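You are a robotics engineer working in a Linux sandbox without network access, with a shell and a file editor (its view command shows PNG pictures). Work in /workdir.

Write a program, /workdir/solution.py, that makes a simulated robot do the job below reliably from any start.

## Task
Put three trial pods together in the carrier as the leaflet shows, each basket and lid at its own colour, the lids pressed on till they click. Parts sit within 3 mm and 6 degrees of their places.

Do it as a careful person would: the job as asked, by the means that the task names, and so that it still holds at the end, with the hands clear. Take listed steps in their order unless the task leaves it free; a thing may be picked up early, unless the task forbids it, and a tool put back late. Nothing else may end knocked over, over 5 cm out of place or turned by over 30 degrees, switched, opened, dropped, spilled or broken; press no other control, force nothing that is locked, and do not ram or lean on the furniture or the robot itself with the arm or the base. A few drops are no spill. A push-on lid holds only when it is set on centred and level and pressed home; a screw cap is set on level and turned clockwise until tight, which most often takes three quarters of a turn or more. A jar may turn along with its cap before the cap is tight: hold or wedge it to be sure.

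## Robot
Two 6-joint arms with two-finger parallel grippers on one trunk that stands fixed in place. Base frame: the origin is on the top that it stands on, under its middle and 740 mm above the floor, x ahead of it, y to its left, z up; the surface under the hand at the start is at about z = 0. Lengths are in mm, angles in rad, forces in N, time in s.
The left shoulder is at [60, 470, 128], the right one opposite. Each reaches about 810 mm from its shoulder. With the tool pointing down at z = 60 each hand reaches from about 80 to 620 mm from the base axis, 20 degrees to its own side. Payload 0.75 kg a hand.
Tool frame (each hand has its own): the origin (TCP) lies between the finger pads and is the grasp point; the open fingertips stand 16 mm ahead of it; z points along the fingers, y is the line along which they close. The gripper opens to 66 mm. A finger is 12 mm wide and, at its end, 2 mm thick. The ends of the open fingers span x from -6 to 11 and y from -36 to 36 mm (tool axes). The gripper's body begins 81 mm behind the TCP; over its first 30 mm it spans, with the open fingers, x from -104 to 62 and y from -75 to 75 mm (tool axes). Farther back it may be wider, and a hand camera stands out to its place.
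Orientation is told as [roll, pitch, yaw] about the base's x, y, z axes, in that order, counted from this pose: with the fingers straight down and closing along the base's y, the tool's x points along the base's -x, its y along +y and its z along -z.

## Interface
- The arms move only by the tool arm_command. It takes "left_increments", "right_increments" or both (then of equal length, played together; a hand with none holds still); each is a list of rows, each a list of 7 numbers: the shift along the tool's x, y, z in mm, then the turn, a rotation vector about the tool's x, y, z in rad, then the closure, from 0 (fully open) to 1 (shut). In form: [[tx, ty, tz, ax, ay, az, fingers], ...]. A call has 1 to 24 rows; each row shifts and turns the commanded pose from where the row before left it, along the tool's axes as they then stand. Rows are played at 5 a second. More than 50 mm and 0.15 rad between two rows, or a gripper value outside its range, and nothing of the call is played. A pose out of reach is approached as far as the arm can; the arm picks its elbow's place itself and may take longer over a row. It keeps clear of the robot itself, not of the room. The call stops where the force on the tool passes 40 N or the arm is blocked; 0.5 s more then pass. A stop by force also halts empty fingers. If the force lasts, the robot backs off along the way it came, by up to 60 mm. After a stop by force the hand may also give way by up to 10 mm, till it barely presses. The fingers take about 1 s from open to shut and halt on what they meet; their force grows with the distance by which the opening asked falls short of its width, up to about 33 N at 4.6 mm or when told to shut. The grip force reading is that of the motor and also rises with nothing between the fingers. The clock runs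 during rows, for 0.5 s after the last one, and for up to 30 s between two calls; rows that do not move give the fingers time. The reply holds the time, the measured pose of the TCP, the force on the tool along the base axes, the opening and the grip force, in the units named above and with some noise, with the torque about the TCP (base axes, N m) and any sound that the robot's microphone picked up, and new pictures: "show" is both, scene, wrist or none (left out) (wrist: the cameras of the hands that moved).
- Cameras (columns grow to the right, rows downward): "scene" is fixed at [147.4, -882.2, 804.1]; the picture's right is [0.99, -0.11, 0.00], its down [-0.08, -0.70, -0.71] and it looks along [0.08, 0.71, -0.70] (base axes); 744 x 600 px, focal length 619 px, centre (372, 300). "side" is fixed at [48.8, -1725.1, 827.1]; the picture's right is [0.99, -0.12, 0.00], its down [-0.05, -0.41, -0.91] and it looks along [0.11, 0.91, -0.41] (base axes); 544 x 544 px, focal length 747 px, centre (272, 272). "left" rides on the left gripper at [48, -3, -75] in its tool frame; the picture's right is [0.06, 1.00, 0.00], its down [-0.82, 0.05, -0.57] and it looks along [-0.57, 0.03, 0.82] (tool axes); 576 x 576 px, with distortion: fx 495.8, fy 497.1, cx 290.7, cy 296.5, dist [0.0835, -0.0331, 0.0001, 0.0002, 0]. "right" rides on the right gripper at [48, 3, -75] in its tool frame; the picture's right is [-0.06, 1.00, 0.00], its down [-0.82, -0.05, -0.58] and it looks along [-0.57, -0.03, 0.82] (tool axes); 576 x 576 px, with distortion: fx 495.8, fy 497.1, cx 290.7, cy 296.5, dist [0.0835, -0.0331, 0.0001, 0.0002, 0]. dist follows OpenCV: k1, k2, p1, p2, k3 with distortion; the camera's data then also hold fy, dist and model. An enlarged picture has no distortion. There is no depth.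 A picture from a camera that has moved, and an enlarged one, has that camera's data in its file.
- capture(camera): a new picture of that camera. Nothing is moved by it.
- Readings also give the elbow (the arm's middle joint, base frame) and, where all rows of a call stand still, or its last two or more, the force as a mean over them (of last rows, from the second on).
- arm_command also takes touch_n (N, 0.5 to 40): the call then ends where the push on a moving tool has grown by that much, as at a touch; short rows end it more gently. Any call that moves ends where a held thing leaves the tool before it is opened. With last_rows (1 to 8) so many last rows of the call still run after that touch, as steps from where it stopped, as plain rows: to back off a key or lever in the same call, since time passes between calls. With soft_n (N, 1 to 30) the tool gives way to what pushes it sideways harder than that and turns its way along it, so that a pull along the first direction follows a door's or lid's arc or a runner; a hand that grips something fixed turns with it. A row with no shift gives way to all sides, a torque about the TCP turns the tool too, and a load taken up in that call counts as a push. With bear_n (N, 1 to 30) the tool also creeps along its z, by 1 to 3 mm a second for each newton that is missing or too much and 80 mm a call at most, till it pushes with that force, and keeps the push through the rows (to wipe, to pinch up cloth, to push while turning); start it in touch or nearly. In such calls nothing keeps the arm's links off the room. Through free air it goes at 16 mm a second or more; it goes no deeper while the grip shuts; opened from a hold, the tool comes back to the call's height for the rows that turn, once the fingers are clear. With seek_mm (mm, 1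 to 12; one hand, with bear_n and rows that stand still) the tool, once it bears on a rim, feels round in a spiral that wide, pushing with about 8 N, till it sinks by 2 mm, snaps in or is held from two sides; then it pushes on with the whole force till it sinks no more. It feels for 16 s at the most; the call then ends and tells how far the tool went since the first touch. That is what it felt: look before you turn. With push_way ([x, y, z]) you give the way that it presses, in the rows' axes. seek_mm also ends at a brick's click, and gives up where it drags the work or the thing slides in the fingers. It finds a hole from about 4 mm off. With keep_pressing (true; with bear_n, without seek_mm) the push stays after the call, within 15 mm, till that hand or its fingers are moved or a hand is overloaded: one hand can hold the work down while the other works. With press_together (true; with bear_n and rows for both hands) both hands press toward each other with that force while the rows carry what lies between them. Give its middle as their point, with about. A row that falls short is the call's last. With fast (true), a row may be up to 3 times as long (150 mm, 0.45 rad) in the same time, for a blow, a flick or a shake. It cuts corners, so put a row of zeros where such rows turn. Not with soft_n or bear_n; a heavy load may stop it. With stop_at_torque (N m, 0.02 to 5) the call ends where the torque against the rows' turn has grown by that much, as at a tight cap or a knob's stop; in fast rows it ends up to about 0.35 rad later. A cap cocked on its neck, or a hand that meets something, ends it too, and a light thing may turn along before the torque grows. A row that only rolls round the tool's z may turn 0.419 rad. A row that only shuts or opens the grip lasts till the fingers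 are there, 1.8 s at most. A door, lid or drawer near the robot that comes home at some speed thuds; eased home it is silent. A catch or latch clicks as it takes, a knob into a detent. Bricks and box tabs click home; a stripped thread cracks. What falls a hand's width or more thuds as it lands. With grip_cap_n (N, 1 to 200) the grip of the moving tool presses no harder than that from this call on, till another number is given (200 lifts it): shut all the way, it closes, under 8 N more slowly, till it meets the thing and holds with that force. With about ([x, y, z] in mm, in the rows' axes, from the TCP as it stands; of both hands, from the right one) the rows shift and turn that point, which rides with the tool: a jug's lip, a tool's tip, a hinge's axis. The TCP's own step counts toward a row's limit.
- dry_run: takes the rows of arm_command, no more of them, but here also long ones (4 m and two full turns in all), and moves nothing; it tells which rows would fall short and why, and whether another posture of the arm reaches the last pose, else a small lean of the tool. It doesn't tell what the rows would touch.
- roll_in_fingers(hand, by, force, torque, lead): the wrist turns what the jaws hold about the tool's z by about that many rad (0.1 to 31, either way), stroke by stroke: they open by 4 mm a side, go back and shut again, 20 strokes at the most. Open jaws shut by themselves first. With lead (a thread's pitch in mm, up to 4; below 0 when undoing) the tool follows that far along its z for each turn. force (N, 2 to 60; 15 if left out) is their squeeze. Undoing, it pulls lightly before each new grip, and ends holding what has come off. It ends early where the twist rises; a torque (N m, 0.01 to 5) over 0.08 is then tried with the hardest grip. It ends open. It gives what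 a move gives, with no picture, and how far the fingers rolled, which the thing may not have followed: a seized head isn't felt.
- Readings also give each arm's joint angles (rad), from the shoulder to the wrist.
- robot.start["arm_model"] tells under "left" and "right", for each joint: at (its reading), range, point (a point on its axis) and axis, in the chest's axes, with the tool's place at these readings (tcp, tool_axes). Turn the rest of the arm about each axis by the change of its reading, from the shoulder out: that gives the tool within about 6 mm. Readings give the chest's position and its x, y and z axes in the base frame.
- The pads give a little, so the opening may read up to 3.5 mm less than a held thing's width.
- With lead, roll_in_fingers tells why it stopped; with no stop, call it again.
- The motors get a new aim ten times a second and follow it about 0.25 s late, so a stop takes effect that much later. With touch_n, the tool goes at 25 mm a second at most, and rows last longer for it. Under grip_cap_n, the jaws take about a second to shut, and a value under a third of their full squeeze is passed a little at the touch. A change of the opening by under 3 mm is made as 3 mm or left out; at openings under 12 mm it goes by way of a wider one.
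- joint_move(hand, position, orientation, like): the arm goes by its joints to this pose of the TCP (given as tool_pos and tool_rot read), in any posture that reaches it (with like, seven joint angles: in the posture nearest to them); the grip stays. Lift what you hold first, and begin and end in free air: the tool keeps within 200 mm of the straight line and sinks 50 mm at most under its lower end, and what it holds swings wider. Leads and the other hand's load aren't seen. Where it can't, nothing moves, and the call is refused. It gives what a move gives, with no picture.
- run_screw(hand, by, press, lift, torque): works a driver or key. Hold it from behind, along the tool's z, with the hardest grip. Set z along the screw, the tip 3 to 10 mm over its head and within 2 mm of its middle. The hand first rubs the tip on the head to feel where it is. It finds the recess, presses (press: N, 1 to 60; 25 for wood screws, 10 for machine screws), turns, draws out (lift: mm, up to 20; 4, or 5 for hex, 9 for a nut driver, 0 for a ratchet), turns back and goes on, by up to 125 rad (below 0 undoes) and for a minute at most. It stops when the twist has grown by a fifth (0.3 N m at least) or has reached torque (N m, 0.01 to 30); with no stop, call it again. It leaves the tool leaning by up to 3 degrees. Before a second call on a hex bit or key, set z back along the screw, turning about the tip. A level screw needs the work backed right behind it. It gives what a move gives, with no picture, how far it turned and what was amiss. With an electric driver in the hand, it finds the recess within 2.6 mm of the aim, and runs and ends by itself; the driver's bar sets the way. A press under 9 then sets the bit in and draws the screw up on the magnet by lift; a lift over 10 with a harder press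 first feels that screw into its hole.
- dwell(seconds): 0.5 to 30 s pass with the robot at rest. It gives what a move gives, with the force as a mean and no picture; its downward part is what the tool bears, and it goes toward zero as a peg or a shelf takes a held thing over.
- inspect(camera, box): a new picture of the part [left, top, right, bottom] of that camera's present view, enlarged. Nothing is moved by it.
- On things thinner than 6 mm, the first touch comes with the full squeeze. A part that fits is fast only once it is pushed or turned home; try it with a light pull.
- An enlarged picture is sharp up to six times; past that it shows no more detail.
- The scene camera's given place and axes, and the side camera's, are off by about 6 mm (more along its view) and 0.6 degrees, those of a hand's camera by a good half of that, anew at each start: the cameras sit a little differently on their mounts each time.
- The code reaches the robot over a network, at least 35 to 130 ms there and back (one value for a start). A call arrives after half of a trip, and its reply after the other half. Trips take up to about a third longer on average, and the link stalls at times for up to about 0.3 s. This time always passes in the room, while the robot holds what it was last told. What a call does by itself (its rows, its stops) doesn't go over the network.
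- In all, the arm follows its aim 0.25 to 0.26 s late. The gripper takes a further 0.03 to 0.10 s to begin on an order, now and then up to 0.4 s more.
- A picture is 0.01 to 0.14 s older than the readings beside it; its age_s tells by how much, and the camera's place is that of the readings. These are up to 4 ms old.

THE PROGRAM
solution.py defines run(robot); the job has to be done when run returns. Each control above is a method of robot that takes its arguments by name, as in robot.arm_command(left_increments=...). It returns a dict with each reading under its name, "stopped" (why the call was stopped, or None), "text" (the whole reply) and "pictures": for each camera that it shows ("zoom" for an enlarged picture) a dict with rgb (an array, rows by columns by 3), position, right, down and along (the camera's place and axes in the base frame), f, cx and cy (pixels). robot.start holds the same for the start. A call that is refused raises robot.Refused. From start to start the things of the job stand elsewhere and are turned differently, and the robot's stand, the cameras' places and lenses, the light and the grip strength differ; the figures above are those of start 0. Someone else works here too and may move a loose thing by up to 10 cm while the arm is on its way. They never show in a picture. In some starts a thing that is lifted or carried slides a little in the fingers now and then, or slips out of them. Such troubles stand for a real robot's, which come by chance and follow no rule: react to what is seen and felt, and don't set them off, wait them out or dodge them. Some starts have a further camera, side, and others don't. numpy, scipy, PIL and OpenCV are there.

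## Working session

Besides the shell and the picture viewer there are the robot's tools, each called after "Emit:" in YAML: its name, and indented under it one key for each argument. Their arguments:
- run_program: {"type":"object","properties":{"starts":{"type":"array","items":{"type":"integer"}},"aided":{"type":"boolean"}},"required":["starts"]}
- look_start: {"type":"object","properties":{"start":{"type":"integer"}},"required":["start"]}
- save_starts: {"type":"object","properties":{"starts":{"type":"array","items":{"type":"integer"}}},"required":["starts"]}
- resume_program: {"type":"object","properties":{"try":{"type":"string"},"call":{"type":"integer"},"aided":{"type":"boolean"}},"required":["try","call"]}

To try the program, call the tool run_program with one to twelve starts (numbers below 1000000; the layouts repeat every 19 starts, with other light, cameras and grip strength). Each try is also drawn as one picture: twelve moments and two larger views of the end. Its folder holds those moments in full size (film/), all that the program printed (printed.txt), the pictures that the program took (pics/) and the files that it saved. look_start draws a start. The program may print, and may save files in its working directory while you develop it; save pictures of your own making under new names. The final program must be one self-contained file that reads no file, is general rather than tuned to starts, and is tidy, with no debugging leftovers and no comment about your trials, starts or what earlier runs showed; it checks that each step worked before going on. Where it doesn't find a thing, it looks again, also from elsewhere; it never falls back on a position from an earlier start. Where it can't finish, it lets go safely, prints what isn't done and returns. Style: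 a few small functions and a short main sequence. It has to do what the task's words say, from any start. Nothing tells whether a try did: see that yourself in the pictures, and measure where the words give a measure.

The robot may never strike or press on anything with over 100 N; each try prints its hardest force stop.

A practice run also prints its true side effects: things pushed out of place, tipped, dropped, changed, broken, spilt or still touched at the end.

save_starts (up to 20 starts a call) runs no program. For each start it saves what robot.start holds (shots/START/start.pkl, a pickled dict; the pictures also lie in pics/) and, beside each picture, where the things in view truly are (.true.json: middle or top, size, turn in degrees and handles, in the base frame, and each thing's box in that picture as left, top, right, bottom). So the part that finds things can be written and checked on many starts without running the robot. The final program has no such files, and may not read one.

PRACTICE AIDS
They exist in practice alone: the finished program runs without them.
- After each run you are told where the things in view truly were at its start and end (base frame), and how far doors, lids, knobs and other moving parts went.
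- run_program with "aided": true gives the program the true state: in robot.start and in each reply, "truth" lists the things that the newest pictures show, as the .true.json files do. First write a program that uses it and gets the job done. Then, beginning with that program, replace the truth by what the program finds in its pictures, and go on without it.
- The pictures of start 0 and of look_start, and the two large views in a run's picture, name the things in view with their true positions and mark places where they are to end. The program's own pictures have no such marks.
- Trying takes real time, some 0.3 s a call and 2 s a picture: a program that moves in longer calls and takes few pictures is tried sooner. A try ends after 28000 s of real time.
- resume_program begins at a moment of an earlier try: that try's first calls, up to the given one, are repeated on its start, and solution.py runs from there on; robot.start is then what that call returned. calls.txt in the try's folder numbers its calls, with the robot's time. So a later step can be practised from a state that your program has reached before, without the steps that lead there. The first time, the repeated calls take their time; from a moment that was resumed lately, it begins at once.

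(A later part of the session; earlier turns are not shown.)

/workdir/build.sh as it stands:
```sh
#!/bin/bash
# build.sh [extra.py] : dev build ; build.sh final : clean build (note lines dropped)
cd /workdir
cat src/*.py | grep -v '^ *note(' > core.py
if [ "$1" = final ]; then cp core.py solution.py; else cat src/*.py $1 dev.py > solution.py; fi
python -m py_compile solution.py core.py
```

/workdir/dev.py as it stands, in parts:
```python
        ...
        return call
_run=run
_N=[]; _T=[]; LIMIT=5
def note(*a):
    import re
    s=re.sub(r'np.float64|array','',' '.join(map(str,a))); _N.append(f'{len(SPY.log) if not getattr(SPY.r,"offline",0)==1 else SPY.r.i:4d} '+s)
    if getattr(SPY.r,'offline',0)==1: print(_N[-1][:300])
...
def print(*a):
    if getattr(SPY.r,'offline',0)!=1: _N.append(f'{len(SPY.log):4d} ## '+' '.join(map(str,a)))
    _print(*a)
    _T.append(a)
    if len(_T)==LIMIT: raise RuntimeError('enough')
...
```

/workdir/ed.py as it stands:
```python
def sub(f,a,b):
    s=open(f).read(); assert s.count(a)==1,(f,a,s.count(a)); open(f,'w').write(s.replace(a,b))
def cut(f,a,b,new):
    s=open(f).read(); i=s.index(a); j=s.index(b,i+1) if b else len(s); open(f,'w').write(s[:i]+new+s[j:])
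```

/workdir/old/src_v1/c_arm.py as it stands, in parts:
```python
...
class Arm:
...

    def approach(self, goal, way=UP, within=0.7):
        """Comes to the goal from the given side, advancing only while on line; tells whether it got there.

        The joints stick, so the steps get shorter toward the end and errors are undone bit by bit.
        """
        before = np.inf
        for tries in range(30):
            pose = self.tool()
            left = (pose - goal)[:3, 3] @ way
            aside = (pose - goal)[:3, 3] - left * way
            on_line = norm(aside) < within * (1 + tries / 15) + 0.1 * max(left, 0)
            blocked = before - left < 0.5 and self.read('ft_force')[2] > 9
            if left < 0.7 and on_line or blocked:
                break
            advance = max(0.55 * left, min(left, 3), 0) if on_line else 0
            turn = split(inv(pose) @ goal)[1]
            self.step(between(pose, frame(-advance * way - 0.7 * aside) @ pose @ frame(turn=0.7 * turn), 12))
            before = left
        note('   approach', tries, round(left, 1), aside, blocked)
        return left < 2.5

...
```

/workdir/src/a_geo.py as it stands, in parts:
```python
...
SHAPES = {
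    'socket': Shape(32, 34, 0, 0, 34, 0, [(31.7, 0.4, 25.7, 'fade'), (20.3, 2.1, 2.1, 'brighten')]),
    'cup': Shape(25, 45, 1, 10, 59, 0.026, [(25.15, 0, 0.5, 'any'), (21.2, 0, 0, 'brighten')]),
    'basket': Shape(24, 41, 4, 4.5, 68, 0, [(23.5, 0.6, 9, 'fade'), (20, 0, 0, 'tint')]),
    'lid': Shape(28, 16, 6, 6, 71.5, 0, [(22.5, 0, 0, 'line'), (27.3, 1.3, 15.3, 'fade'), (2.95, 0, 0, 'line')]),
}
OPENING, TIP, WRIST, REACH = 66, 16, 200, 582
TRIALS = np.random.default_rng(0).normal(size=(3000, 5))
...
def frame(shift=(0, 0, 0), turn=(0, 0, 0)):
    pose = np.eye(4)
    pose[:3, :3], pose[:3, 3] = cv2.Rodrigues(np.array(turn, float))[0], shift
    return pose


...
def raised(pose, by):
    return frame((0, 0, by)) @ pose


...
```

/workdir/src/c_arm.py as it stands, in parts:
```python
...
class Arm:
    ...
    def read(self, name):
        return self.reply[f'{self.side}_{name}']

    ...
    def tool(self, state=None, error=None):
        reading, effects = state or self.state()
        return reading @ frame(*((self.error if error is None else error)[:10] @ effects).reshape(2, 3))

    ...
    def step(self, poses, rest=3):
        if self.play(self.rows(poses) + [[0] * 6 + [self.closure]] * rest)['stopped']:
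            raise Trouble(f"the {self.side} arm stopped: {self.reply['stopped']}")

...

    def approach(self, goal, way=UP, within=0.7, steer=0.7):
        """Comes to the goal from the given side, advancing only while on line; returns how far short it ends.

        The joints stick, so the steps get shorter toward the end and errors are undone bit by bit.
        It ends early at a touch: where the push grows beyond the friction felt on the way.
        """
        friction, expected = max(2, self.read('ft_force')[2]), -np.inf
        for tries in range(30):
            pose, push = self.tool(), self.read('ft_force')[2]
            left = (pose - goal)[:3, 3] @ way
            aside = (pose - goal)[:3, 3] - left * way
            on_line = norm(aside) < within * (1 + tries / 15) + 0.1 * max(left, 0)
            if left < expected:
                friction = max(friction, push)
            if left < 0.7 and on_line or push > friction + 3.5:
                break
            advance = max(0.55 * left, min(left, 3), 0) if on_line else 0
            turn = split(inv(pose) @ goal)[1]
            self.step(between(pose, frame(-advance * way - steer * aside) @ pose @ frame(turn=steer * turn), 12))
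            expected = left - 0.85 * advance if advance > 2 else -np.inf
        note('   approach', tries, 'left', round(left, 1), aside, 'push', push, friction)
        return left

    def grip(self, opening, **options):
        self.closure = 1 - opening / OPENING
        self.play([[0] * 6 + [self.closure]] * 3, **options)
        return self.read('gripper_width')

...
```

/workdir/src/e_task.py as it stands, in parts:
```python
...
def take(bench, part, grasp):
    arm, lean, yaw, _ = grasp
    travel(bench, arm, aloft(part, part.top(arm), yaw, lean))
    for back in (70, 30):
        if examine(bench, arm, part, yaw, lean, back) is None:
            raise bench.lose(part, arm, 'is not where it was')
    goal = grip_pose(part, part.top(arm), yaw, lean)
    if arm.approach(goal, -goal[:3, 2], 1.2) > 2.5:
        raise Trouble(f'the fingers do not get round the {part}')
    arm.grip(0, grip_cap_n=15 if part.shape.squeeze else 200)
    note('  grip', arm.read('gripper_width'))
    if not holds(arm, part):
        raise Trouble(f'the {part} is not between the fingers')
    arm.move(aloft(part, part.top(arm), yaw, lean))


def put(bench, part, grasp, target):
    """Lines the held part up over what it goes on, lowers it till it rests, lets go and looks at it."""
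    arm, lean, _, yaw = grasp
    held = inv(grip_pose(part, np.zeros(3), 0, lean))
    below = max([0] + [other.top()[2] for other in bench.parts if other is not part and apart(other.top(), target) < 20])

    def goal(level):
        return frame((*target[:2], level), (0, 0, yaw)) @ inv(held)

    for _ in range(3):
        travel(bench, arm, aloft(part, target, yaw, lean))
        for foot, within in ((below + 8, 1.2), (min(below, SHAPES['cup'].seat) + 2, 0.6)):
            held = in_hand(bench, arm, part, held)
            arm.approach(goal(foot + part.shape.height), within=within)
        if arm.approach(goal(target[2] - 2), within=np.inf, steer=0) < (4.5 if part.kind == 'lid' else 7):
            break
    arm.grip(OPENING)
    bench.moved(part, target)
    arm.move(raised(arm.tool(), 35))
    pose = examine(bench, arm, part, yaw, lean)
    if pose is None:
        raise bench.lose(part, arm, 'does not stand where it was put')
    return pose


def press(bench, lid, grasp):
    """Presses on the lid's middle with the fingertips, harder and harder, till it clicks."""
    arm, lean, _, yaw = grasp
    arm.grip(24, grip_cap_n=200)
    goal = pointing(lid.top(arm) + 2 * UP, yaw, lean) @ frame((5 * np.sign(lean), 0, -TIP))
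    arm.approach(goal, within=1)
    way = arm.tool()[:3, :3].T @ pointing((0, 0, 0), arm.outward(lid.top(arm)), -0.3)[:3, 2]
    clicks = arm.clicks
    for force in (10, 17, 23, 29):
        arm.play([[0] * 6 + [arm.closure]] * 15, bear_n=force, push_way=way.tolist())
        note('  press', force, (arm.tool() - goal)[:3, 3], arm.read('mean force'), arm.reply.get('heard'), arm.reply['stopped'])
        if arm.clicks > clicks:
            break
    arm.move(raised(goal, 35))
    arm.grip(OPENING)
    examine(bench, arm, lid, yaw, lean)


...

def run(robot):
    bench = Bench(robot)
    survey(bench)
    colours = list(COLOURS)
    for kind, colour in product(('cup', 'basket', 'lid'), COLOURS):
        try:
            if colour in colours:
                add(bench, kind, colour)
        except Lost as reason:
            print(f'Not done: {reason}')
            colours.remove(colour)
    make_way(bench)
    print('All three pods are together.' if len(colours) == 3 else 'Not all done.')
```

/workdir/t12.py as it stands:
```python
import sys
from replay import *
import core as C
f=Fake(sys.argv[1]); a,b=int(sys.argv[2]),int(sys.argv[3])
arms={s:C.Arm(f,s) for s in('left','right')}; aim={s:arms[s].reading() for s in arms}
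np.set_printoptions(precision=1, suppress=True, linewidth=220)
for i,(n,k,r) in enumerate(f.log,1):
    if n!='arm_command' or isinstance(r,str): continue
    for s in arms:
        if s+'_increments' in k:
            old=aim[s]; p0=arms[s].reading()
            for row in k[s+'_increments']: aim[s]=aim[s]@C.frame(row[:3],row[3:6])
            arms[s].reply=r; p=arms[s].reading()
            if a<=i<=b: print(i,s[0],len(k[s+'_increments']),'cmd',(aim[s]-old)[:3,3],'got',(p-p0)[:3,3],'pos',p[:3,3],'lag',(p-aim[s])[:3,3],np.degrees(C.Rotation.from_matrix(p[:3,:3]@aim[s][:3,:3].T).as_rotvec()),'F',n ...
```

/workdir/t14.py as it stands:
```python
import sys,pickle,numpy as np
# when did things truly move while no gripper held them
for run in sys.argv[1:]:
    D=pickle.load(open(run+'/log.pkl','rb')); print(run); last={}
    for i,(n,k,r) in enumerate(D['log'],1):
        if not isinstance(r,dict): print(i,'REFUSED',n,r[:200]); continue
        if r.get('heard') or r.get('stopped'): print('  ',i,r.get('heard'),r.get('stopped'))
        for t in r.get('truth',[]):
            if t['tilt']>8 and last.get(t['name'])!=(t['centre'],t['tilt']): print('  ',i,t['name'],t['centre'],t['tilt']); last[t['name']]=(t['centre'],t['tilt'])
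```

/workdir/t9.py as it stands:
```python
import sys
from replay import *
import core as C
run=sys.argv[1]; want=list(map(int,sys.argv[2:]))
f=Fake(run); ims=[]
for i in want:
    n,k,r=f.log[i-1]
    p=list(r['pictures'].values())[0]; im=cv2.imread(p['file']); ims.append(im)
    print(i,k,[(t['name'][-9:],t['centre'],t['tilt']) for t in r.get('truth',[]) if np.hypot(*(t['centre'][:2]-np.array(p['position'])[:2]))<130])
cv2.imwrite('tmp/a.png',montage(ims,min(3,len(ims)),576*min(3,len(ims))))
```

Emit:
run_program:
  starts: [3,4,5,6,7,8]
  aided: true

```text
start 3: the program ran to its end; ended at 619 s after 435 calls; force stops 0; side effects: none; picture: runs/018_start3/film.png
truly, at the start (base frame, mm): empty pod cup middle [249.0, 214.0, 22.0], turned 68.0 degrees; teal filter basket middle [384.0, -334.0, 21.0], turned -3.0 degrees; empty pod cup middle [445.0, 361.0, 22.0], turned -35.0 degrees; brown filter basket middle [340.0, -430.0, 21.0], turned 39.0 degrees; empty pod cup middle [380.0, 142.0, 22.0], turned -96.0 degrees; blue filter basket middle [275.0, -251.0, 21.0], turned 136.0 degrees; teal pod lid middle [119.0, -201.0, 8.0], turned -27.0 degrees; brown pod lid middle [109.0, 64.0, 8.0], turned 23.0 degrees; blue pod lid middle [130.0, -42.0, 8.0], turned -85.0 degrees; pod leaflet middle [561.0, -103.0, 133.0], turned -95.0 degrees
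truly, at the end (base frame, mm): empty pod cup middle [310.0, -50.0, 36.0], turned 62.0 degrees; teal filter basket middle [291.0, -316.0, 21.0], turned -173.0 degrees; empty pod cup middle [310.0, 40.0, 36.0], turned -79.0 degrees; brown filter basket middle [310.0, -50.0, 47.0], turned 105.0 degrees; empty pod cup middle [310.0, -140.0, 36.0], turned -118.0 degrees; blue filter basket middle [310.0, -141.0, 47.0], turned 153.0 degrees; teal pod lid middle [119.0, -201.0, 8.0], turned -27.0 degrees; brown pod lid middle [310.0, -50.0, 63.0], turned -2.0 degrees; blue pod lid middle [310.0, -140.0, 62.0], turned -114.0 degrees
the right arm stopped: stopped in row 7 (right hand): the held thing left the tool; the commanded pose is now the measured one; trying again
the teal basket is not where it was; trying again
Not done: no basket is to be found for the teal pod
Not all done.

start 4: the program ran to its end; ended at 586 s after 407 calls; force stops 0; side effects: none; picture: runs/018_start4/film.png
truly, at the start (base frame, mm): empty pod cup middle [177.0, 159.0, 22.0], turned 147.0 degrees; teal filter basket middle [304.0, -257.0, 21.0], turned 75.0 degrees; empty pod cup middle [337.0, -55.0, 22.0], turned 141.0 degrees; brown filter basket middle [362.0, -410.0, 21.0], turned -163.0 degrees; empty pod cup middle [285.0, 230.0, 22.0], turned 62.0 degrees; blue filter basket middle [126.0, -242.0, 21.0], turned -176.0 degrees; teal pod lid middle [37.0, -173.0, 8.0], turned 80.0 degrees; brown pod lid middle [116.0, 64.0, 8.0], turned -17.0 degrees; blue pod lid middle [55.0, -96.0, 8.0], turned 5.0 degrees; pod leaflet middle [508.0, -74.0, 133.0], turned -89.0 degrees
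truly, at the end (base frame, mm): empty pod cup middle [260.0, -50.0, 36.0], turned 148.0 degrees; teal filter basket middle [261.0, 41.0, 47.0], turned 103.0 degrees; empty pod cup middle [260.0, -140.0, 36.0], turned -166.0 degrees; brown filter basket middle [260.0, -49.0, 47.0], turned -109.0 degrees; empty pod cup middle [260.0, 40.0, 36.0], turned 43.0 degrees; blue filter basket middle [260.0, -139.0, 47.0], turned 168.0 degrees; teal pod lid middle [260.0, 40.0, 62.0], turned 55.0 degrees; brown pod lid middle [261.0, -50.0, 63.0], turned -36.0 degrees; blue pod lid middle [260.0, -140.0, 63.0], turned -27.0 degrees
All three pods are together.

start 5: the program ran to its end; ended at 628 s after 458 calls; force stops 0; side effects: none; picture: runs/018_start5/film.png
truly, at the start (base frame, mm): empty pod cup middle [388.0, 100.0, 22.0], turned 142.0 degrees; teal filter basket middle [465.0, -315.0, 21.0], turned 116.0 degrees; empty pod cup middle [182.0, -89.0, 22.0], turned -80.0 degrees; brown filter basket middle [459.0, -430.0, 21.0], turned -17.0 degrees; empty pod cup middle [304.0, 196.0, 22.0], turned 77.0 degrees; blue filter basket middle [378.0, -356.0, 21.0], turned 35.0 degrees; teal pod lid middle [263.0, -176.0, 8.0], turned -5.0 degrees; brown pod lid middle [290.0, 31.0, 8.0], turned 29.0 degrees; blue pod lid middle [294.0, -58.0, 8.0], turned -20.0 degrees; pod leaflet middle [666.0, -33.0, 133.0], turned -87.0 degrees
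truly, at the end (base frame, mm): empty pod cup middle [410.0, -100.0, 36.0], turned 130.0 degrees; teal filter basket middle [409.0, -11.0, 47.0], turned 155.0 degrees; empty pod cup middle [410.0, -191.0, 36.0], turned -119.0 degrees; brown filter basket middle [411.0, -100.0, 47.0], turned 12.0 degrees; empty pod cup middle [410.0, -10.0, 36.0], turned 66.0 degrees; blue filter basket middle [409.0, -190.0, 47.0], turned 54.0 degrees; teal pod lid middle [410.0, -10.0, 62.0], turned -8.0 degrees; brown pod lid middle [410.0, -100.0, 62.0], turned 61.0 degrees; blue pod lid middle [410.0, -191.0, 62.0], turned 8.0 degrees
the empty cup is not where it was; trying again
All three pods are together.

start 6: the program ran to its end; ended at 754 s after 515 calls; force stops 0; side effects: none; picture: runs/018_start6/film.png
truly, at the start (base frame, mm): empty pod cup middle [402.0, 245.0, 22.0], turned -9.0 degrees; teal filter basket middle [456.0, -266.0, 21.0], turned -177.0 degrees; empty pod cup middle [452.0, 124.0, 22.0], turned -112.0 degrees; brown filter basket middle [389.0, -391.0, 21.0], turned 103.0 degrees; empty pod cup middle [296.0, 290.0, 22.0], turned 37.0 degrees; blue filter basket middle [337.0, -246.0, 21.0], turned 92.0 degrees; teal pod lid middle [135.0, -140.0, 8.0], turned -151.0 degrees; brown pod lid middle [115.0, 111.0, 8.0], turned 165.0 degrees; blue pod lid middle [191.0, -37.0, 8.0], turned -1.0 degrees; pod leaflet middle [624.0, -71.0, 133.0], turned -89.0 degrees
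truly, at the end (base frame, mm): empty pod cup middle [360.0, -50.0, 36.0], turned -34.0 degrees; teal filter basket middle [361.0, 40.0, 47.0], turned -145.0 degrees; empty pod cup middle [360.0, -141.0, 36.0], turned -150.0 degrees; brown filter basket middle [361.0, -51.0, 47.0], turned 146.0 degrees; empty pod cup middle [360.0, 40.0, 36.0], turned 21.0 degrees; blue filter basket middle [359.0, -141.0, 47.0], turned 98.0 degrees; teal pod lid middle [360.0, 40.0, 62.0], turned -169.0 degrees; brown pod lid middle [360.0, -50.0, 62.0], turned 136.0 degrees; blue pod lid middle [360.0, -141.0, 62.0], turned -27.0 degrees
All three pods are together.

start 7: the program ran to its end; ended at 684 s after 467 calls; force stops 0; side effects: none; picture: runs/018_start7/film.png
truly, at the start (base frame, mm): empty pod cup middle [421.0, 208.0, 22.0], turned -39.0 degrees; teal filter basket middle [401.0, -333.0, 21.0], turned 33.0 degrees; empty pod cup middle [234.0, 98.0, 22.0], turned -82.0 degrees; brown filter basket middle [255.0, -443.0, 21.0], turned 18.0 degrees; empty pod cup middle [420.0, 5.0, 22.0], turned -74.0 degrees; blue filter basket middle [315.0, -327.0, 21.0], turned -36.0 degrees; teal pod lid middle [172.0, -165.0, 8.0], turned 73.0 degrees; brown pod lid middle [149.0, 49.0, 8.0], turned -96.0 degrees; blue pod lid middle [154.0, -77.0, 8.0], turned -84.0 degrees; pod leaflet middle [574.0, -125.0, 133.0], turned -90.0 degrees
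truly, at the end (base frame, mm): empty pod cup middle [310.0, -10.0, 36.0], turned -60.0 degrees; teal filter basket middle [310.0, -11.0, 47.0], turned 84.0 degrees; empty pod cup middle [310.0, -100.0, 36.0], turned -100.0 degrees; brown filter basket middle [310.0, -100.0, 47.0], turned 68.0 degrees; empty pod cup middle [310.0, -190.0, 36.0], turned -86.0 degrees; blue filter basket middle [310.0, -190.0, 47.0], turned -26.0 degrees; teal pod lid middle [310.0, -10.0, 62.0], turned 66.0 degrees; brown pod lid middle [310.0, -100.0, 63.0], turned -120.0 degrees; blue pod lid middle [310.0, -190.0, 62.0], turned -114.0 degrees
All three pods are together.

start 8: the program ran to its end; ended at 734 s after 511 calls; force stops 0; side effects: none; picture: runs/018_start8/film.png
truly, at the start (base frame, mm): empty pod cup middle [357.0, 365.0, 22.0], turned -85.0 degrees; teal filter basket middle [480.0, -337.0, 21.0], turned 142.0 degrees; empty pod cup middle [265.0, 165.0, 22.0], turned -31.0 degrees; brown filter basket middle [188.0, -359.0, 21.0], turned 140.0 degrees; empty pod cup middle [176.0, 241.0, 22.0], turned 167.0 degrees; blue filter basket middle [339.0, -300.0, 21.0], turned 29.0 degrees; teal pod lid middle [80.0, -107.0, 8.0], turned -77.0 degrees; brown pod lid middle [82.0, 89.0, 8.0], turned -28.0 degrees; blue pod lid middle [150.0, -20.0, 8.0], turned -12.0 degrees
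truly, at the end (base frame, mm): empty pod cup middle [310.0, 40.0, 36.0], turned -131.0 degrees; teal filter basket middle [310.0, 39.0, 47.0], turned -134.0 degrees; empty pod cup middle [310.0, -140.0, 36.0], turned -57.0 degrees; brown filter basket middle [310.0, -50.0, 47.0], turned 164.0 degrees; empty pod cup middle [310.0, -50.0, 36.0], turned 166.0 degrees; blue filter basket middle [309.0, -141.0, 47.0], turned 33.0 degrees; teal pod lid middle [310.0, 40.0, 62.0], turned -99.0 degrees; brown pod lid middle [310.0, -50.0, 63.0], turned -57.0 degrees; blue pod lid middle [310.0, -140.0, 62.0], turned -38.0 degrees
the blue basket is not where it was; trying again
All three pods are together.
```

```bash
cd /workdir; python t14.py runs/018_start3; awk '/plan teal basket/{p=1} p' runs/018_start3/notes.txt | cut -c1-170 | head -24; grep -h "held" runs/018_*/notes.txt | python -c "
import sys,re
for l in sys.stdin:
    v=[float(x) for x in re.findall(r'-?\d+\.\d*',l)]
    if max(map(abs,v[:3]))>3 or max(map(abs,v[3:5]))>2 or v[6]<0.7: print(l[:100].rstrip())
"
```

```text
runs/018_start3
   260 empty pod cup [311.0, -51.0, 38.0] 9
   260 brown filter basket [313.0, -51.0, 48.0] 9
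   285 None stopped in row 7 (right hand): the held thing left the tool; the commanded pose is now the measured one
   285 teal filter basket [292.0, -314.0, 22.0] 177
   286 teal filter basket [291.0, -316.0, 21.0] 180
   389 snap None
   428 snap None
 266 plan teal basket [ 382.8 -334.1   41. ] -> [310.7  39.1  68. ] right lean 0.2 turns [0. 0.] cost 0.6 dry 2
 271   look empty cup 70 (([310.9,  39.5,  59. ]), (58.6), ([-0.3,  0.1]), (1.0))
 276   look teal basket 70 (([ 382.4, -334.2,   41. ]), (42.0), ([0.1, 0.8]), (0.99))
 278   look teal basket 30 (([ 382.3, -334.2,   41. ]), (41.8), ([0.1, 0.5]), (1.0))
 283    approach 5 left -0.2 [ 0.4 -0.2  0.1] push 1.5 3.0
 284   grip 45.8
 285 ## the right arm stopped: stopped in row 7 (right hand): the held thing left the tool; the commanded pose is now the measured one; trying again
 288 plan teal basket [ 382.3 -334.2   41. ] -> [310.8  39.2  68. ] right lean 0.2 turns [0. 0.] cost 0.6 dry 2
 291   look teal basket 70 False
 291 ## the teal basket is not where it was; trying again
 293   search right [ 435.9 -332.7] []
 295   search right [ 366.1 -212.2] []
 298   search right [ 225.3 -357. ] []
 300   search right [ 259.2 -449.9] []
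 303   search right [ 460.2 -469.9] []
 307   search right [ 150.9 -291.7] []
 310   search right [ 259.2 -122.9] []
 313   search right [  64.4 -269.9] []
 316   search right [128.2 -75.7] []
 323   search left [259.2 123.1] []
 325   search left [128.2  75.9] []
 328   search left [366.1 212.4] []
 330   search left [435.9 332.9] []
 333   search left [150.9 291.9] []
  68   held [ 2.2 -0.1 -2.5] [ 0.8  0.5 -0. ] 0.68 47.0Traceback (most recent call last):
  File "<string>", line 5, in <module>
    if max(map(abs,v[:3]))>3 or max(map(abs,v[3:5]))>2 or v[6]<0.7: print(l[:100].rstrip())
       ~~~^^^^^^^^^^^^^^^^
ValueError: max() iterable argument is empty
```

View /workdir/runs/018_start3/film.png

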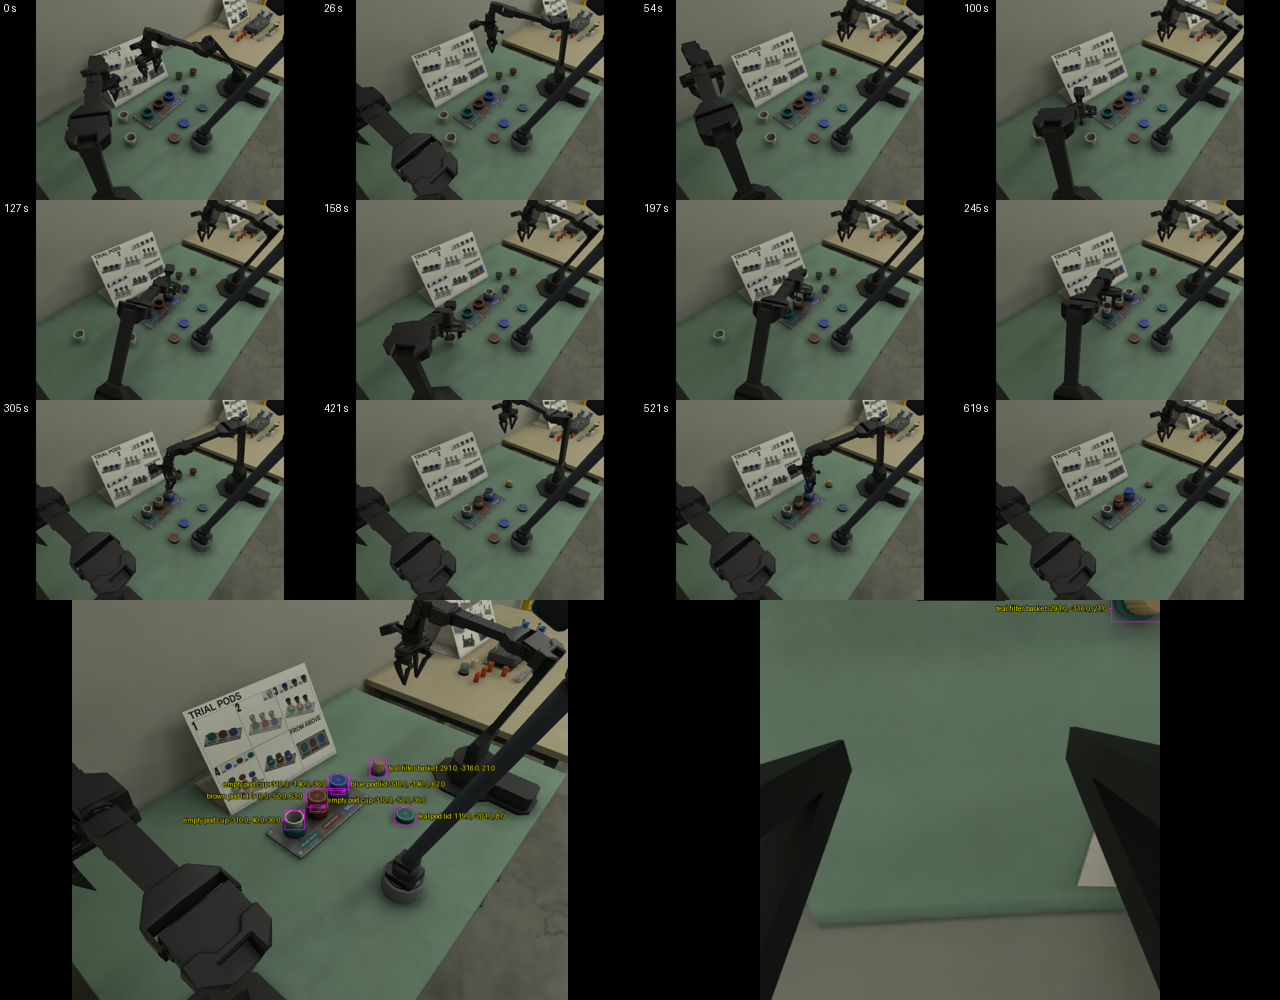

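```bash
cd /workdir && python t12.py runs/018_start3 250 288 | cut -c1-200; cat > t15.py <<'E'
import sys,pickle
run,name=sys.argv[1],sys.argv[2]; a,b=int(sys.argv[3]),int(sys.argv[4])
D=pickle.load(open(run+'/log.pkl','rb'))
for i in range(a,b+1):
    n,k,r=D['log'][i-1]
    if isinstance(r,dict): print(i,n,r.get('clock'),[(t['centre'],t['tilt'],t['yaw'],t['foot_top_z']) for t in r.get('truth',[]) if name in t['name']])
E
python t15.py runs/018_start3 "brown filter" 254 263;  python t15.py runs/018_start3 "teal filter" 283 287; sed -n '/^ 24[0-9]/,/^ 266/p' runs/018_start3/notes.txt | cut -c1-150; python t9.py runs/018_start3 278 291 295 298 | cut -c1-100
```

```text
250 r 4 cmd [ 0.3  0.  -3. ] got [ 1.1  0.1 -3.5] pos [314.8 -44.3 112.6] lag [-0.1  0.8  5. ] [ 0.5 -0.5 -0.1] F [0.5 2.  1.5] 45.4  
252 r 4 cmd [-0.6 -0.1 -3.5] got [ 0.  -0.3 -2.7] pos [314.8 -44.6 109.9] lag [0.5 0.5 5.8] [ 0.5 -0.4 -0.3] F [0.2 1.9 2.3] 45.4  
253 r 4 cmd [-0.6  0.1 -3. ] got [-0.3 -0.2 -2.6] pos [314.5 -44.8 107.3] lag [0.7 0.2 6.2] [ 0.7 -0.3 -0.4] F [1.3 1.8 1.6] 45.4  
254 r 4 cmd [-0.4  0.3 -1. ] got [-0.6  0.3 -1.6] pos [313.9 -44.5 105.7] lag [0.5 0.2 5.6] [ 0.7 -0.2 -0.4] F [-1.  -1.4 -0.1] 45.4  
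255 r 5 cmd [ -0.1  -0.2 -19.5] got [  0.9   1.2 -18.3] pos [314.8 -43.3  87.4] lag [1.4 1.6 6.8] [ 0.6 -0.1 -0.1] F [0.3 0.4 1.8] 45.4  
256 r 4 cmd [-0.  -0.1 -9.4] got [ 0.2  0.5 -9.2] pos [315.  -42.8  78.2] lag [1.7 2.2 7. ] [ 0.6 -0.1 -0.1] F [0.5 1.  1.8] 45.4  
257 r 4 cmd [-0.  -0.  -4.3] got [-0.1 -0.5 -4.5] pos [314.9 -43.3  73.7] lag [1.6 1.8 6.8] [ 0.6 -0.1 -0.1] F [1.3 1.7 1.8] 45.4  
258 r 4 cmd [-0. -0. -3.] got [ 0.3  0.1 -1.1] pos [315.2 -43.2  72.6] lag [1.9 1.9 8.7] [ 0.6 -0.3 -0.1] F [-1.  -0.3  5.5] 45.4  
259 r 4 cmd [-0.  -0.  -2.3] got [-0.1  0.1 -0.5] pos [315.1 -43.1  72.1] lag [ 1.8  2.  10.5] [ 0.6 -0.3 -0.1] F [ 0.  -0.6  9. ] 45.4  
260 r 3 cmd [0. 0. 0.] got [-3.7  3.6 -1.7] pos [311.4 -39.5  70.4] lag [-1.9  5.6  8.8] [ 0.9 -0.6  0.2] F [-0.5  2.7  8.1] 65.8  
261 r 5 cmd [ 0.4  0.6 35. ] got [ 0.9 -5.7 15.9] pos [312.3 -45.2  86.3] lag [ -1.4  -0.7 -10.3] [-0.9  0.3 -0.1] F [-0.4  0.5 -3.3] 66.0  
262 r 4 cmd [-0.5  5.4 19.2] got [ 1.9  4.2 21.5] pos [314.2 -41.  107.8] lag [ 1.  -1.8 -7.9] [-1.   0.4  0. ] F [ 0.5  0.7 -3. ] 66.0  
263 r 5 cmd [-1.4 -4.2 35.5] got [-2.2 -3.6 34.8] pos [312.  -44.6 142.6] lag [ 0.2 -1.2 -8.7] [-1.   0.4 -0.2] F [-0.4  0.9 -2.5] 66.0  
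267 r 6 cmd [ 0.1 88.2  6.5] got [-2.1 87.8 18.8] pos [309.9  43.2 161.4] lag [-2.  -1.6  3.6] [-0.3 -0.1  0.1] F [-3.5 -6.3 -2. ] 66.0  
268 r 4 cmd [  0.5   1.1 -14.1] got [ 2.3  3.3 -8.9] pos [312.2  46.5 152.5] lag [-0.2  0.7  8.8] [ 0.6 -0.4 -0. ] F [0.3 0.5 1. ] 66.0  
269 r 4 cmd [ -7.7 -14.1 -21. ] got [ -6.9 -14.1 -38.4] pos [305.3  32.4 114.1] lag [ 0.6  0.7 -8.6] [-0.8  0.4 -0.2] F [4.3 8.8 0.8] 66.0  
270 r 4 cmd [-0.7 -0.2 17.3] got [-0.2 -0.2 16.6] pos [305.1  32.2 130.7] lag [ 1.1  0.6 -9.2] [-0.9  0.2 -0.4] F [4.7 7.8 1.4] 66.0  
272 r 9 cmd [  38.6 -166.6    5.3] got [  36.5 -167.2   10.7] pos [ 341.6 -135.   141.4] lag [-1.   0.1 -3.8] [-0.3  0.3  0.1] F [2.7 3.8 1. ] 66.0  
273 r 9 cmd [  38.1 -168.5    5. ] got [  39.9 -169.5    5.5] pos [ 381.5 -304.5  146.9] lag [ 0.8 -0.9 -3.3] [ 0.2  0.5 -0. ] F [3.3 2.  0.1] 66.0  
274 r 4 cmd [  5.5 -28.8   1.2] got [  3.5 -27.7   2.4] pos [ 385.  -332.2  149.3] lag [-1.2  0.2 -2. ] [ 0.8  0.2 -0.3] F [ 3.   1.4 -0.1] 66.0  
275 r 5 cmd [-10.6  -7.3 -32.7] got [-10.3  -5.5 -29. ] pos [ 374.7 -337.7  120.3] lag [-1.   2.   1.7] [ 1.1 -0.  -0.2] F [2.7 0.9 1.4] 66.0  
277 r 5 cmd [  6.1   1.3 -42.8] got [  7.    1.5 -40.1] pos [ 381.7 -336.2   80.2] lag [-0.1  2.1  4.4] [ 1.2 -0.5 -0. ] F [0.3 1.  2.9] 66.0  
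279 r 5 cmd [  1.4   2.1 -17.7] got [  1.8   0.9 -17.5] pos [ 383.5 -335.3   62.7] lag [0.3 0.9 4.6] [ 0.9 -0.6 -0.3] F [ 0.5 -0.7  2. ] 66.0  
280 r 4 cmd [-0.9  1.8 -0. ] got [-0.8  1.8 -0.6] pos [ 382.7 -333.5   62.1] lag [0.4 1.  4.1] [ 1.1 -0.6 -0.4] F [0.1 0.3 2.4] 66.0  
281 r 4 cmd [ 1.   0.9 -7.7] got [ 1.1  1.1 -7.1] pos [ 383.8 -332.4   55. ] lag [0.5 1.2 4.7] [ 1.2 -0.5 -0.3] F [0.5 0.5 2.5] 66.0  
282 r 4 cmd [ 0.4  0.4 -3.8] got [ 0.6  0.6 -3.8] pos [ 384.4 -331.8   51.2] lag [0.7 1.3 4.7] [ 1.1 -0.4 -0.4] F [-0.7 -0.4  3. ] 66.0  
283 r 4 cmd [ 0.3  0.3 -3. ] got [ 0.5  0.3 -3.2] pos [ 384.9 -331.5   48. ] lag [0.9 1.3 4.5] [ 1.2 -0.3 -0.4] F [-0.2  0.2  1.5] 66.0  
284 r 3 cmd [0. 0. 0.] got [0.2 0.  0. ] pos [ 385.1 -331.5   48. ] lag [1.1 1.3 4.5] [ 1.  -0.6 -0.2] F [-0.6 -0.4  3.3] 45.8  
285 r 7 cmd [  0.4   1.9 100.1] got [-1.5  0.5 90. ] pos [ 383.6 -331.   138. ] lag [-0.8 -0.  -5.7] [ 0.3  0.9 -0.3] F [-0.4 -0.2 -1.6] 15.6 stopped in row 7 (right hand): the held thing left the too
286 r 3 cmd [0. 0. 0.] got [0.  0.1 0.1] pos [ 383.6 -330.9  138.1] lag [-0.8  0.1 -5.6] [ 0.4  1.  -0.2] F [0.  1.3 0.5] 66.0  
254 arm_command 358.6 [([310.0, -50.0, 81.0], 1, 99.0, [60.0, 102.0])]
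255 arm_command 360.2 [([311.0, -49.0, 62.0], 1, 99.0, [42.0, 83.0])]
256 arm_command 361.6 [([311.0, -49.0, 53.0], 1, 99.0, [33.0, 74.0])]
257 arm_command 363.0 [([311.0, -49.0, 49.0], 1, 99.0, [28.0, 70.0])]
258 arm_command 364.4 [([312.0, -49.0, 48.0], 1, 99.0, [27.0, 68.0])]
259 arm_command 365.8 [([312.0, -49.0, 47.0], 1, 99.0, [26.0, 68.0])]
260 arm_command 367.2 [([313.0, -51.0, 48.0], 9, 103.0, [23.0, 74.0])]
261 arm_command 368.8 [([309.0, -50.0, 47.0], 0, 105.0, [27.0, 68.0])]
262 arm_command 370.2 [([309.0, -50.0, 47.0], 0, 105.0, [27.0, 68.0])]
263 arm_command 371.8 [([309.0, -50.0, 47.0], 0, 105.0, [27.0, 68.0])]
283 arm_command 395.7 [([384.0, -334.0, 21.0], 0, -3.0, [0.0, 41.0])]
284 arm_command 397.3 [([384.0, -334.0, 20.0], 0, -3.0, [0.0, 41.0])]
285 arm_command 399.0 [([292.0, -314.0, 22.0], 177, 161.0, [1.0, 44.0])]
286 arm_command 401.0 [([291.0, -316.0, 21.0], 180, -173.0, [0.0, 41.0])]
287 dry_run None [([291.0, -316.0, 21.0], 180, -173.0, [0.0, 41.0])]
 240    approach 4 left 0.2 [ 0.  -0.8  0. ] push 2.6 2.6
 241   grip 46.1
 246   held [-0.7  0.5  1. ] [-0.3 -0.1 -0. ] 0.96 45.4
 250    approach 4 left 0.3 [0.7 0.1 0. ] push 1.5 2
 251   held [-0.  0.  0.] [ 0.1 -0.  -0. ] 0.96 45.4
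 254    approach 3 left -0.6 [-0.1 -0.1  0. ] push -0.1 2
 259    approach 5 left 1.8 [1.6 1.3 0. ] push 9.0 2
 264   look brown basket 70 (([309.2, -50.3,  68. ]), (67.7), ([-0.2,  0.2]), (0.96))
 264   off [-1.2  0.4  0. ]
 266 plan teal basket [ 382.8 -334.1   41. ] -> [310.7  39.1  68. ] right lean 0.2 turns [0. 0.] cost 0.6 dry 2
278 {'camera': 'right'} [('er basket', [384.0, -334.0, 21.0], 0)]
291 {'camera': 'right'} [('er basket', [291.0, -316.0, 21.0], 180)]
295 {'camera': 'right'} [('er basket', [291.0, -316.0, 21.0], 180), ('y pod cup', [310.0, -140.0, 36
298 {'camera': 'right'} [('er basket', [291.0, -316.0, 21.0], 180)]
```

View /workdir/tmp/a.png

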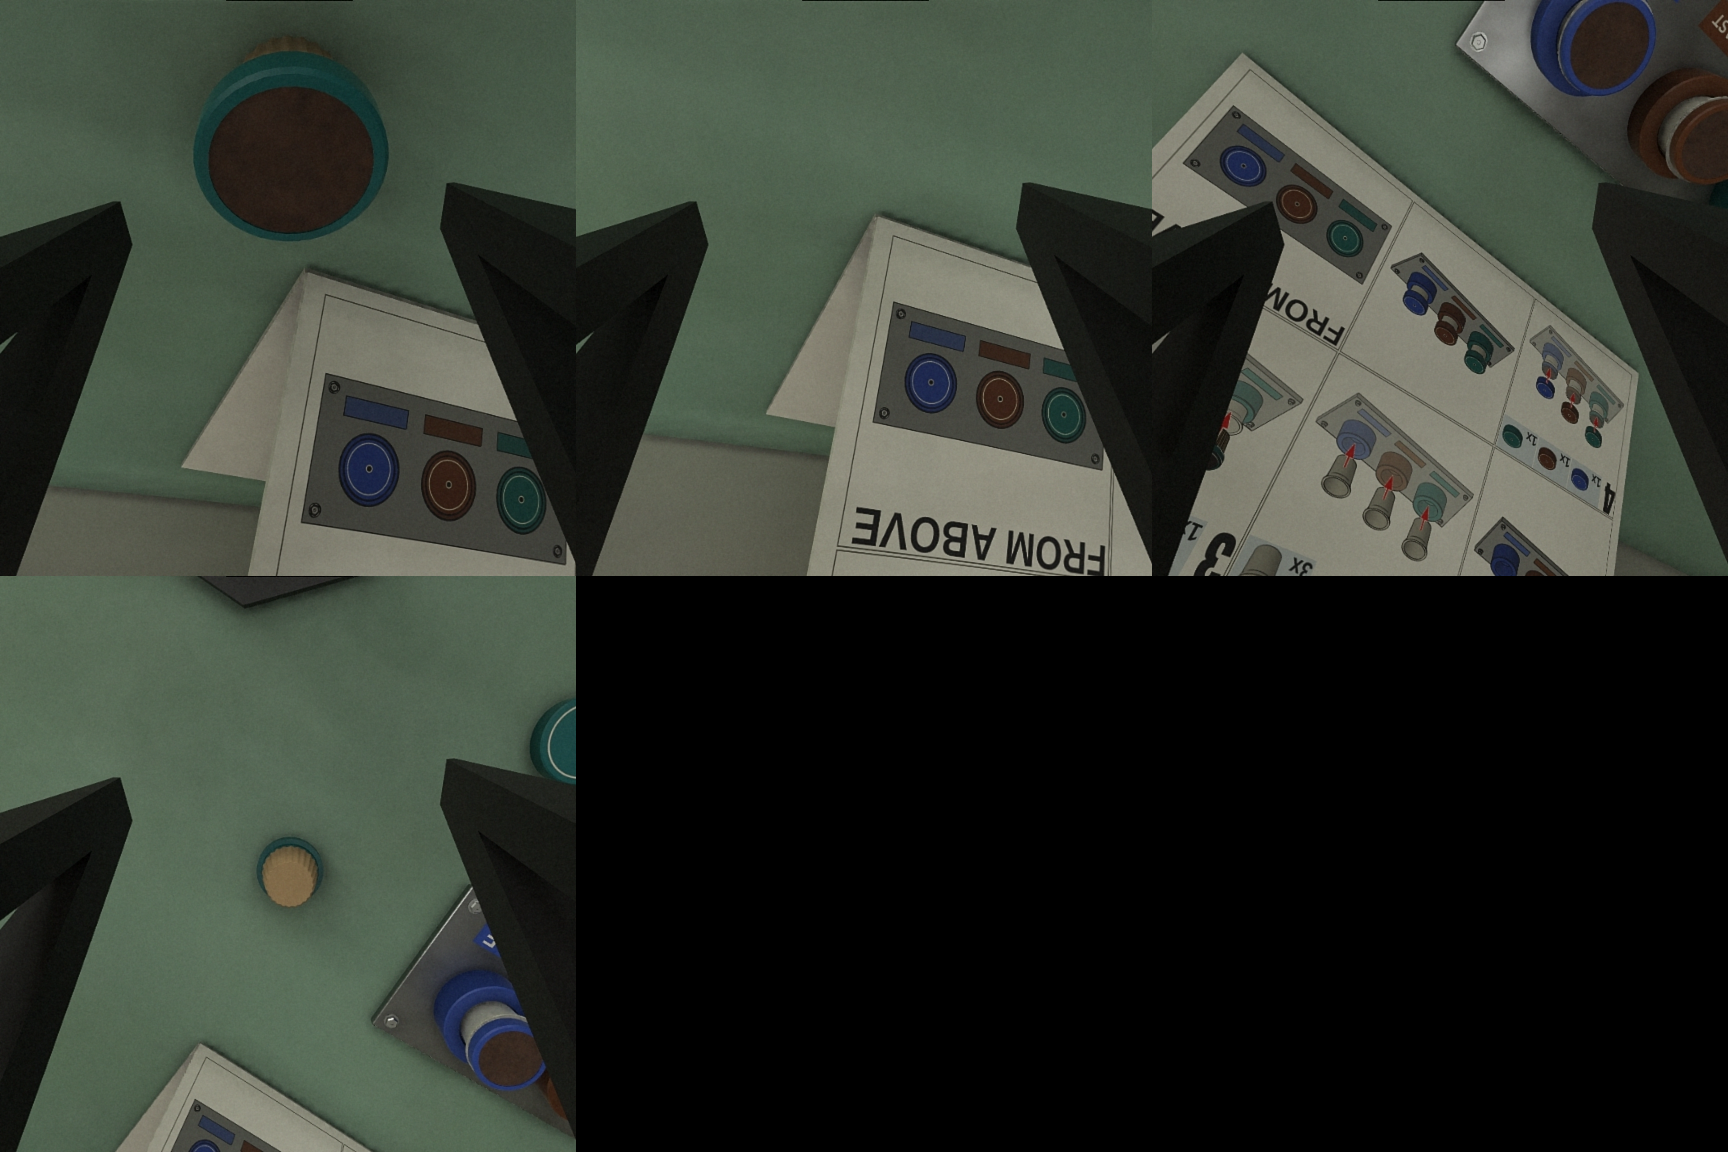

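```bash
cd /workdir && python - <<'E'
from ed import *
sub('src/c_arm.py',"within=0.7, steer=0.7):","within=0.7):")
sub('src/c_arm.py',"frame(-advance * way - steer * aside) @ pose @ frame(turn=steer * turn)","frame(-advance * way - 0.7 * aside) @ pose @ frame(turn=0.7 * turn)")
sub('src/e_task.py',"""        if arm.approach(goal(target[2] - 2), within=np.inf, steer=0) < (4.5 if part.kind == 'lid' else 7):
            break
    arm.grip(OPENING)
""","""        if arm.approach(goal(target[2] + (-2 if part.kind == 'lid' else 1)), within=2) < 4.5:
            break
    arm.step([raised(arm.tool(), 1.5 * max(arm.read('ft_force')[2], 0))])
    arm.grip(OPENING)
""")
sub('src/e_task.py',"arm.grip(0, grip_cap_n=15 if part.shape.squeeze else 200)","arm.grip(0)")
sub('src/e_task.py',"arm.grip(24, grip_cap_n=200)","arm.grip(24)")
sub('src/c_arm.py',"def grip(self, opening, **options):","def grip(self, opening):")
sub('src/c_arm.py',"* 3, **options)\n        return self.read('gripper_width')","* 3, grip_cap_n=GRIP)")
sub('src/a_geo.py',"OPENING, TIP, WRIST, REACH = 66, 16, 200, 582","OPENING, TIP, WRIST, REACH, GRIP = 66, 16, 200, 582, 15")
sub('dev.py',"def run(robot):\n    spy",'''class _P(_pickle.Pickler):
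    def persistent_id(s,o):
        if isinstance(o,type) and o.__name__ in ('Bench','Arm','Part','Sighting','Shape'): return o.__name__
        if isinstance(o,_Spy): return 'SPY'
        if isinstance(o,dict) and 'pictures' in o and 'clock' in o: return 'START'
class _U(_pickle.Unpickler):
    def persistent_load(s,n): return SPY.start if n=='START' else globals()[n]
_add=add
def add(bench,kind,colour):
    if len(bench.pods[colour])>['socket','cup','basket','lid'].index(kind): return
    if getattr(SPY.r,'offline',0)!=1: _P(open(f'ck_{len(SPY.log)}.pkl','wb')).dump(bench); note('ck',kind,colour,'dry',sum(n=='dry_run' for n,k,r in SPY.log))
    _add(bench,kind,colour)
def load(f):
    b=_U(open(f,'rb')).load()
    for p in b.parts: p.shape=SHAPES[p.kind]
    return b
if 'RESUME' in globals():
    _Bench=Bench
    def _run(robot):
        bench=load(RESUME)
        if 'prelude' in globals(): prelude(bench)
        g=globals(); g['survey']=lambda b:None; g['Bench']=lambda r:bench
        _ck=_P.persistent_id; _main(robot)
def run(robot):
    spy''')
sub('dev.py',"_run=run\n","_run=_main=run\n")
E
./build.sh; head -5 runs/018_start3/calls.txt | cut -c1-200; grep -c . runs/018_start3/calls.txt
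```

```text
1 2.4 s arm_command
2 4.2 s arm_command
3 6.7 s arm_command
4 9.0 s arm_command
5 10.8 s arm_command
435
```

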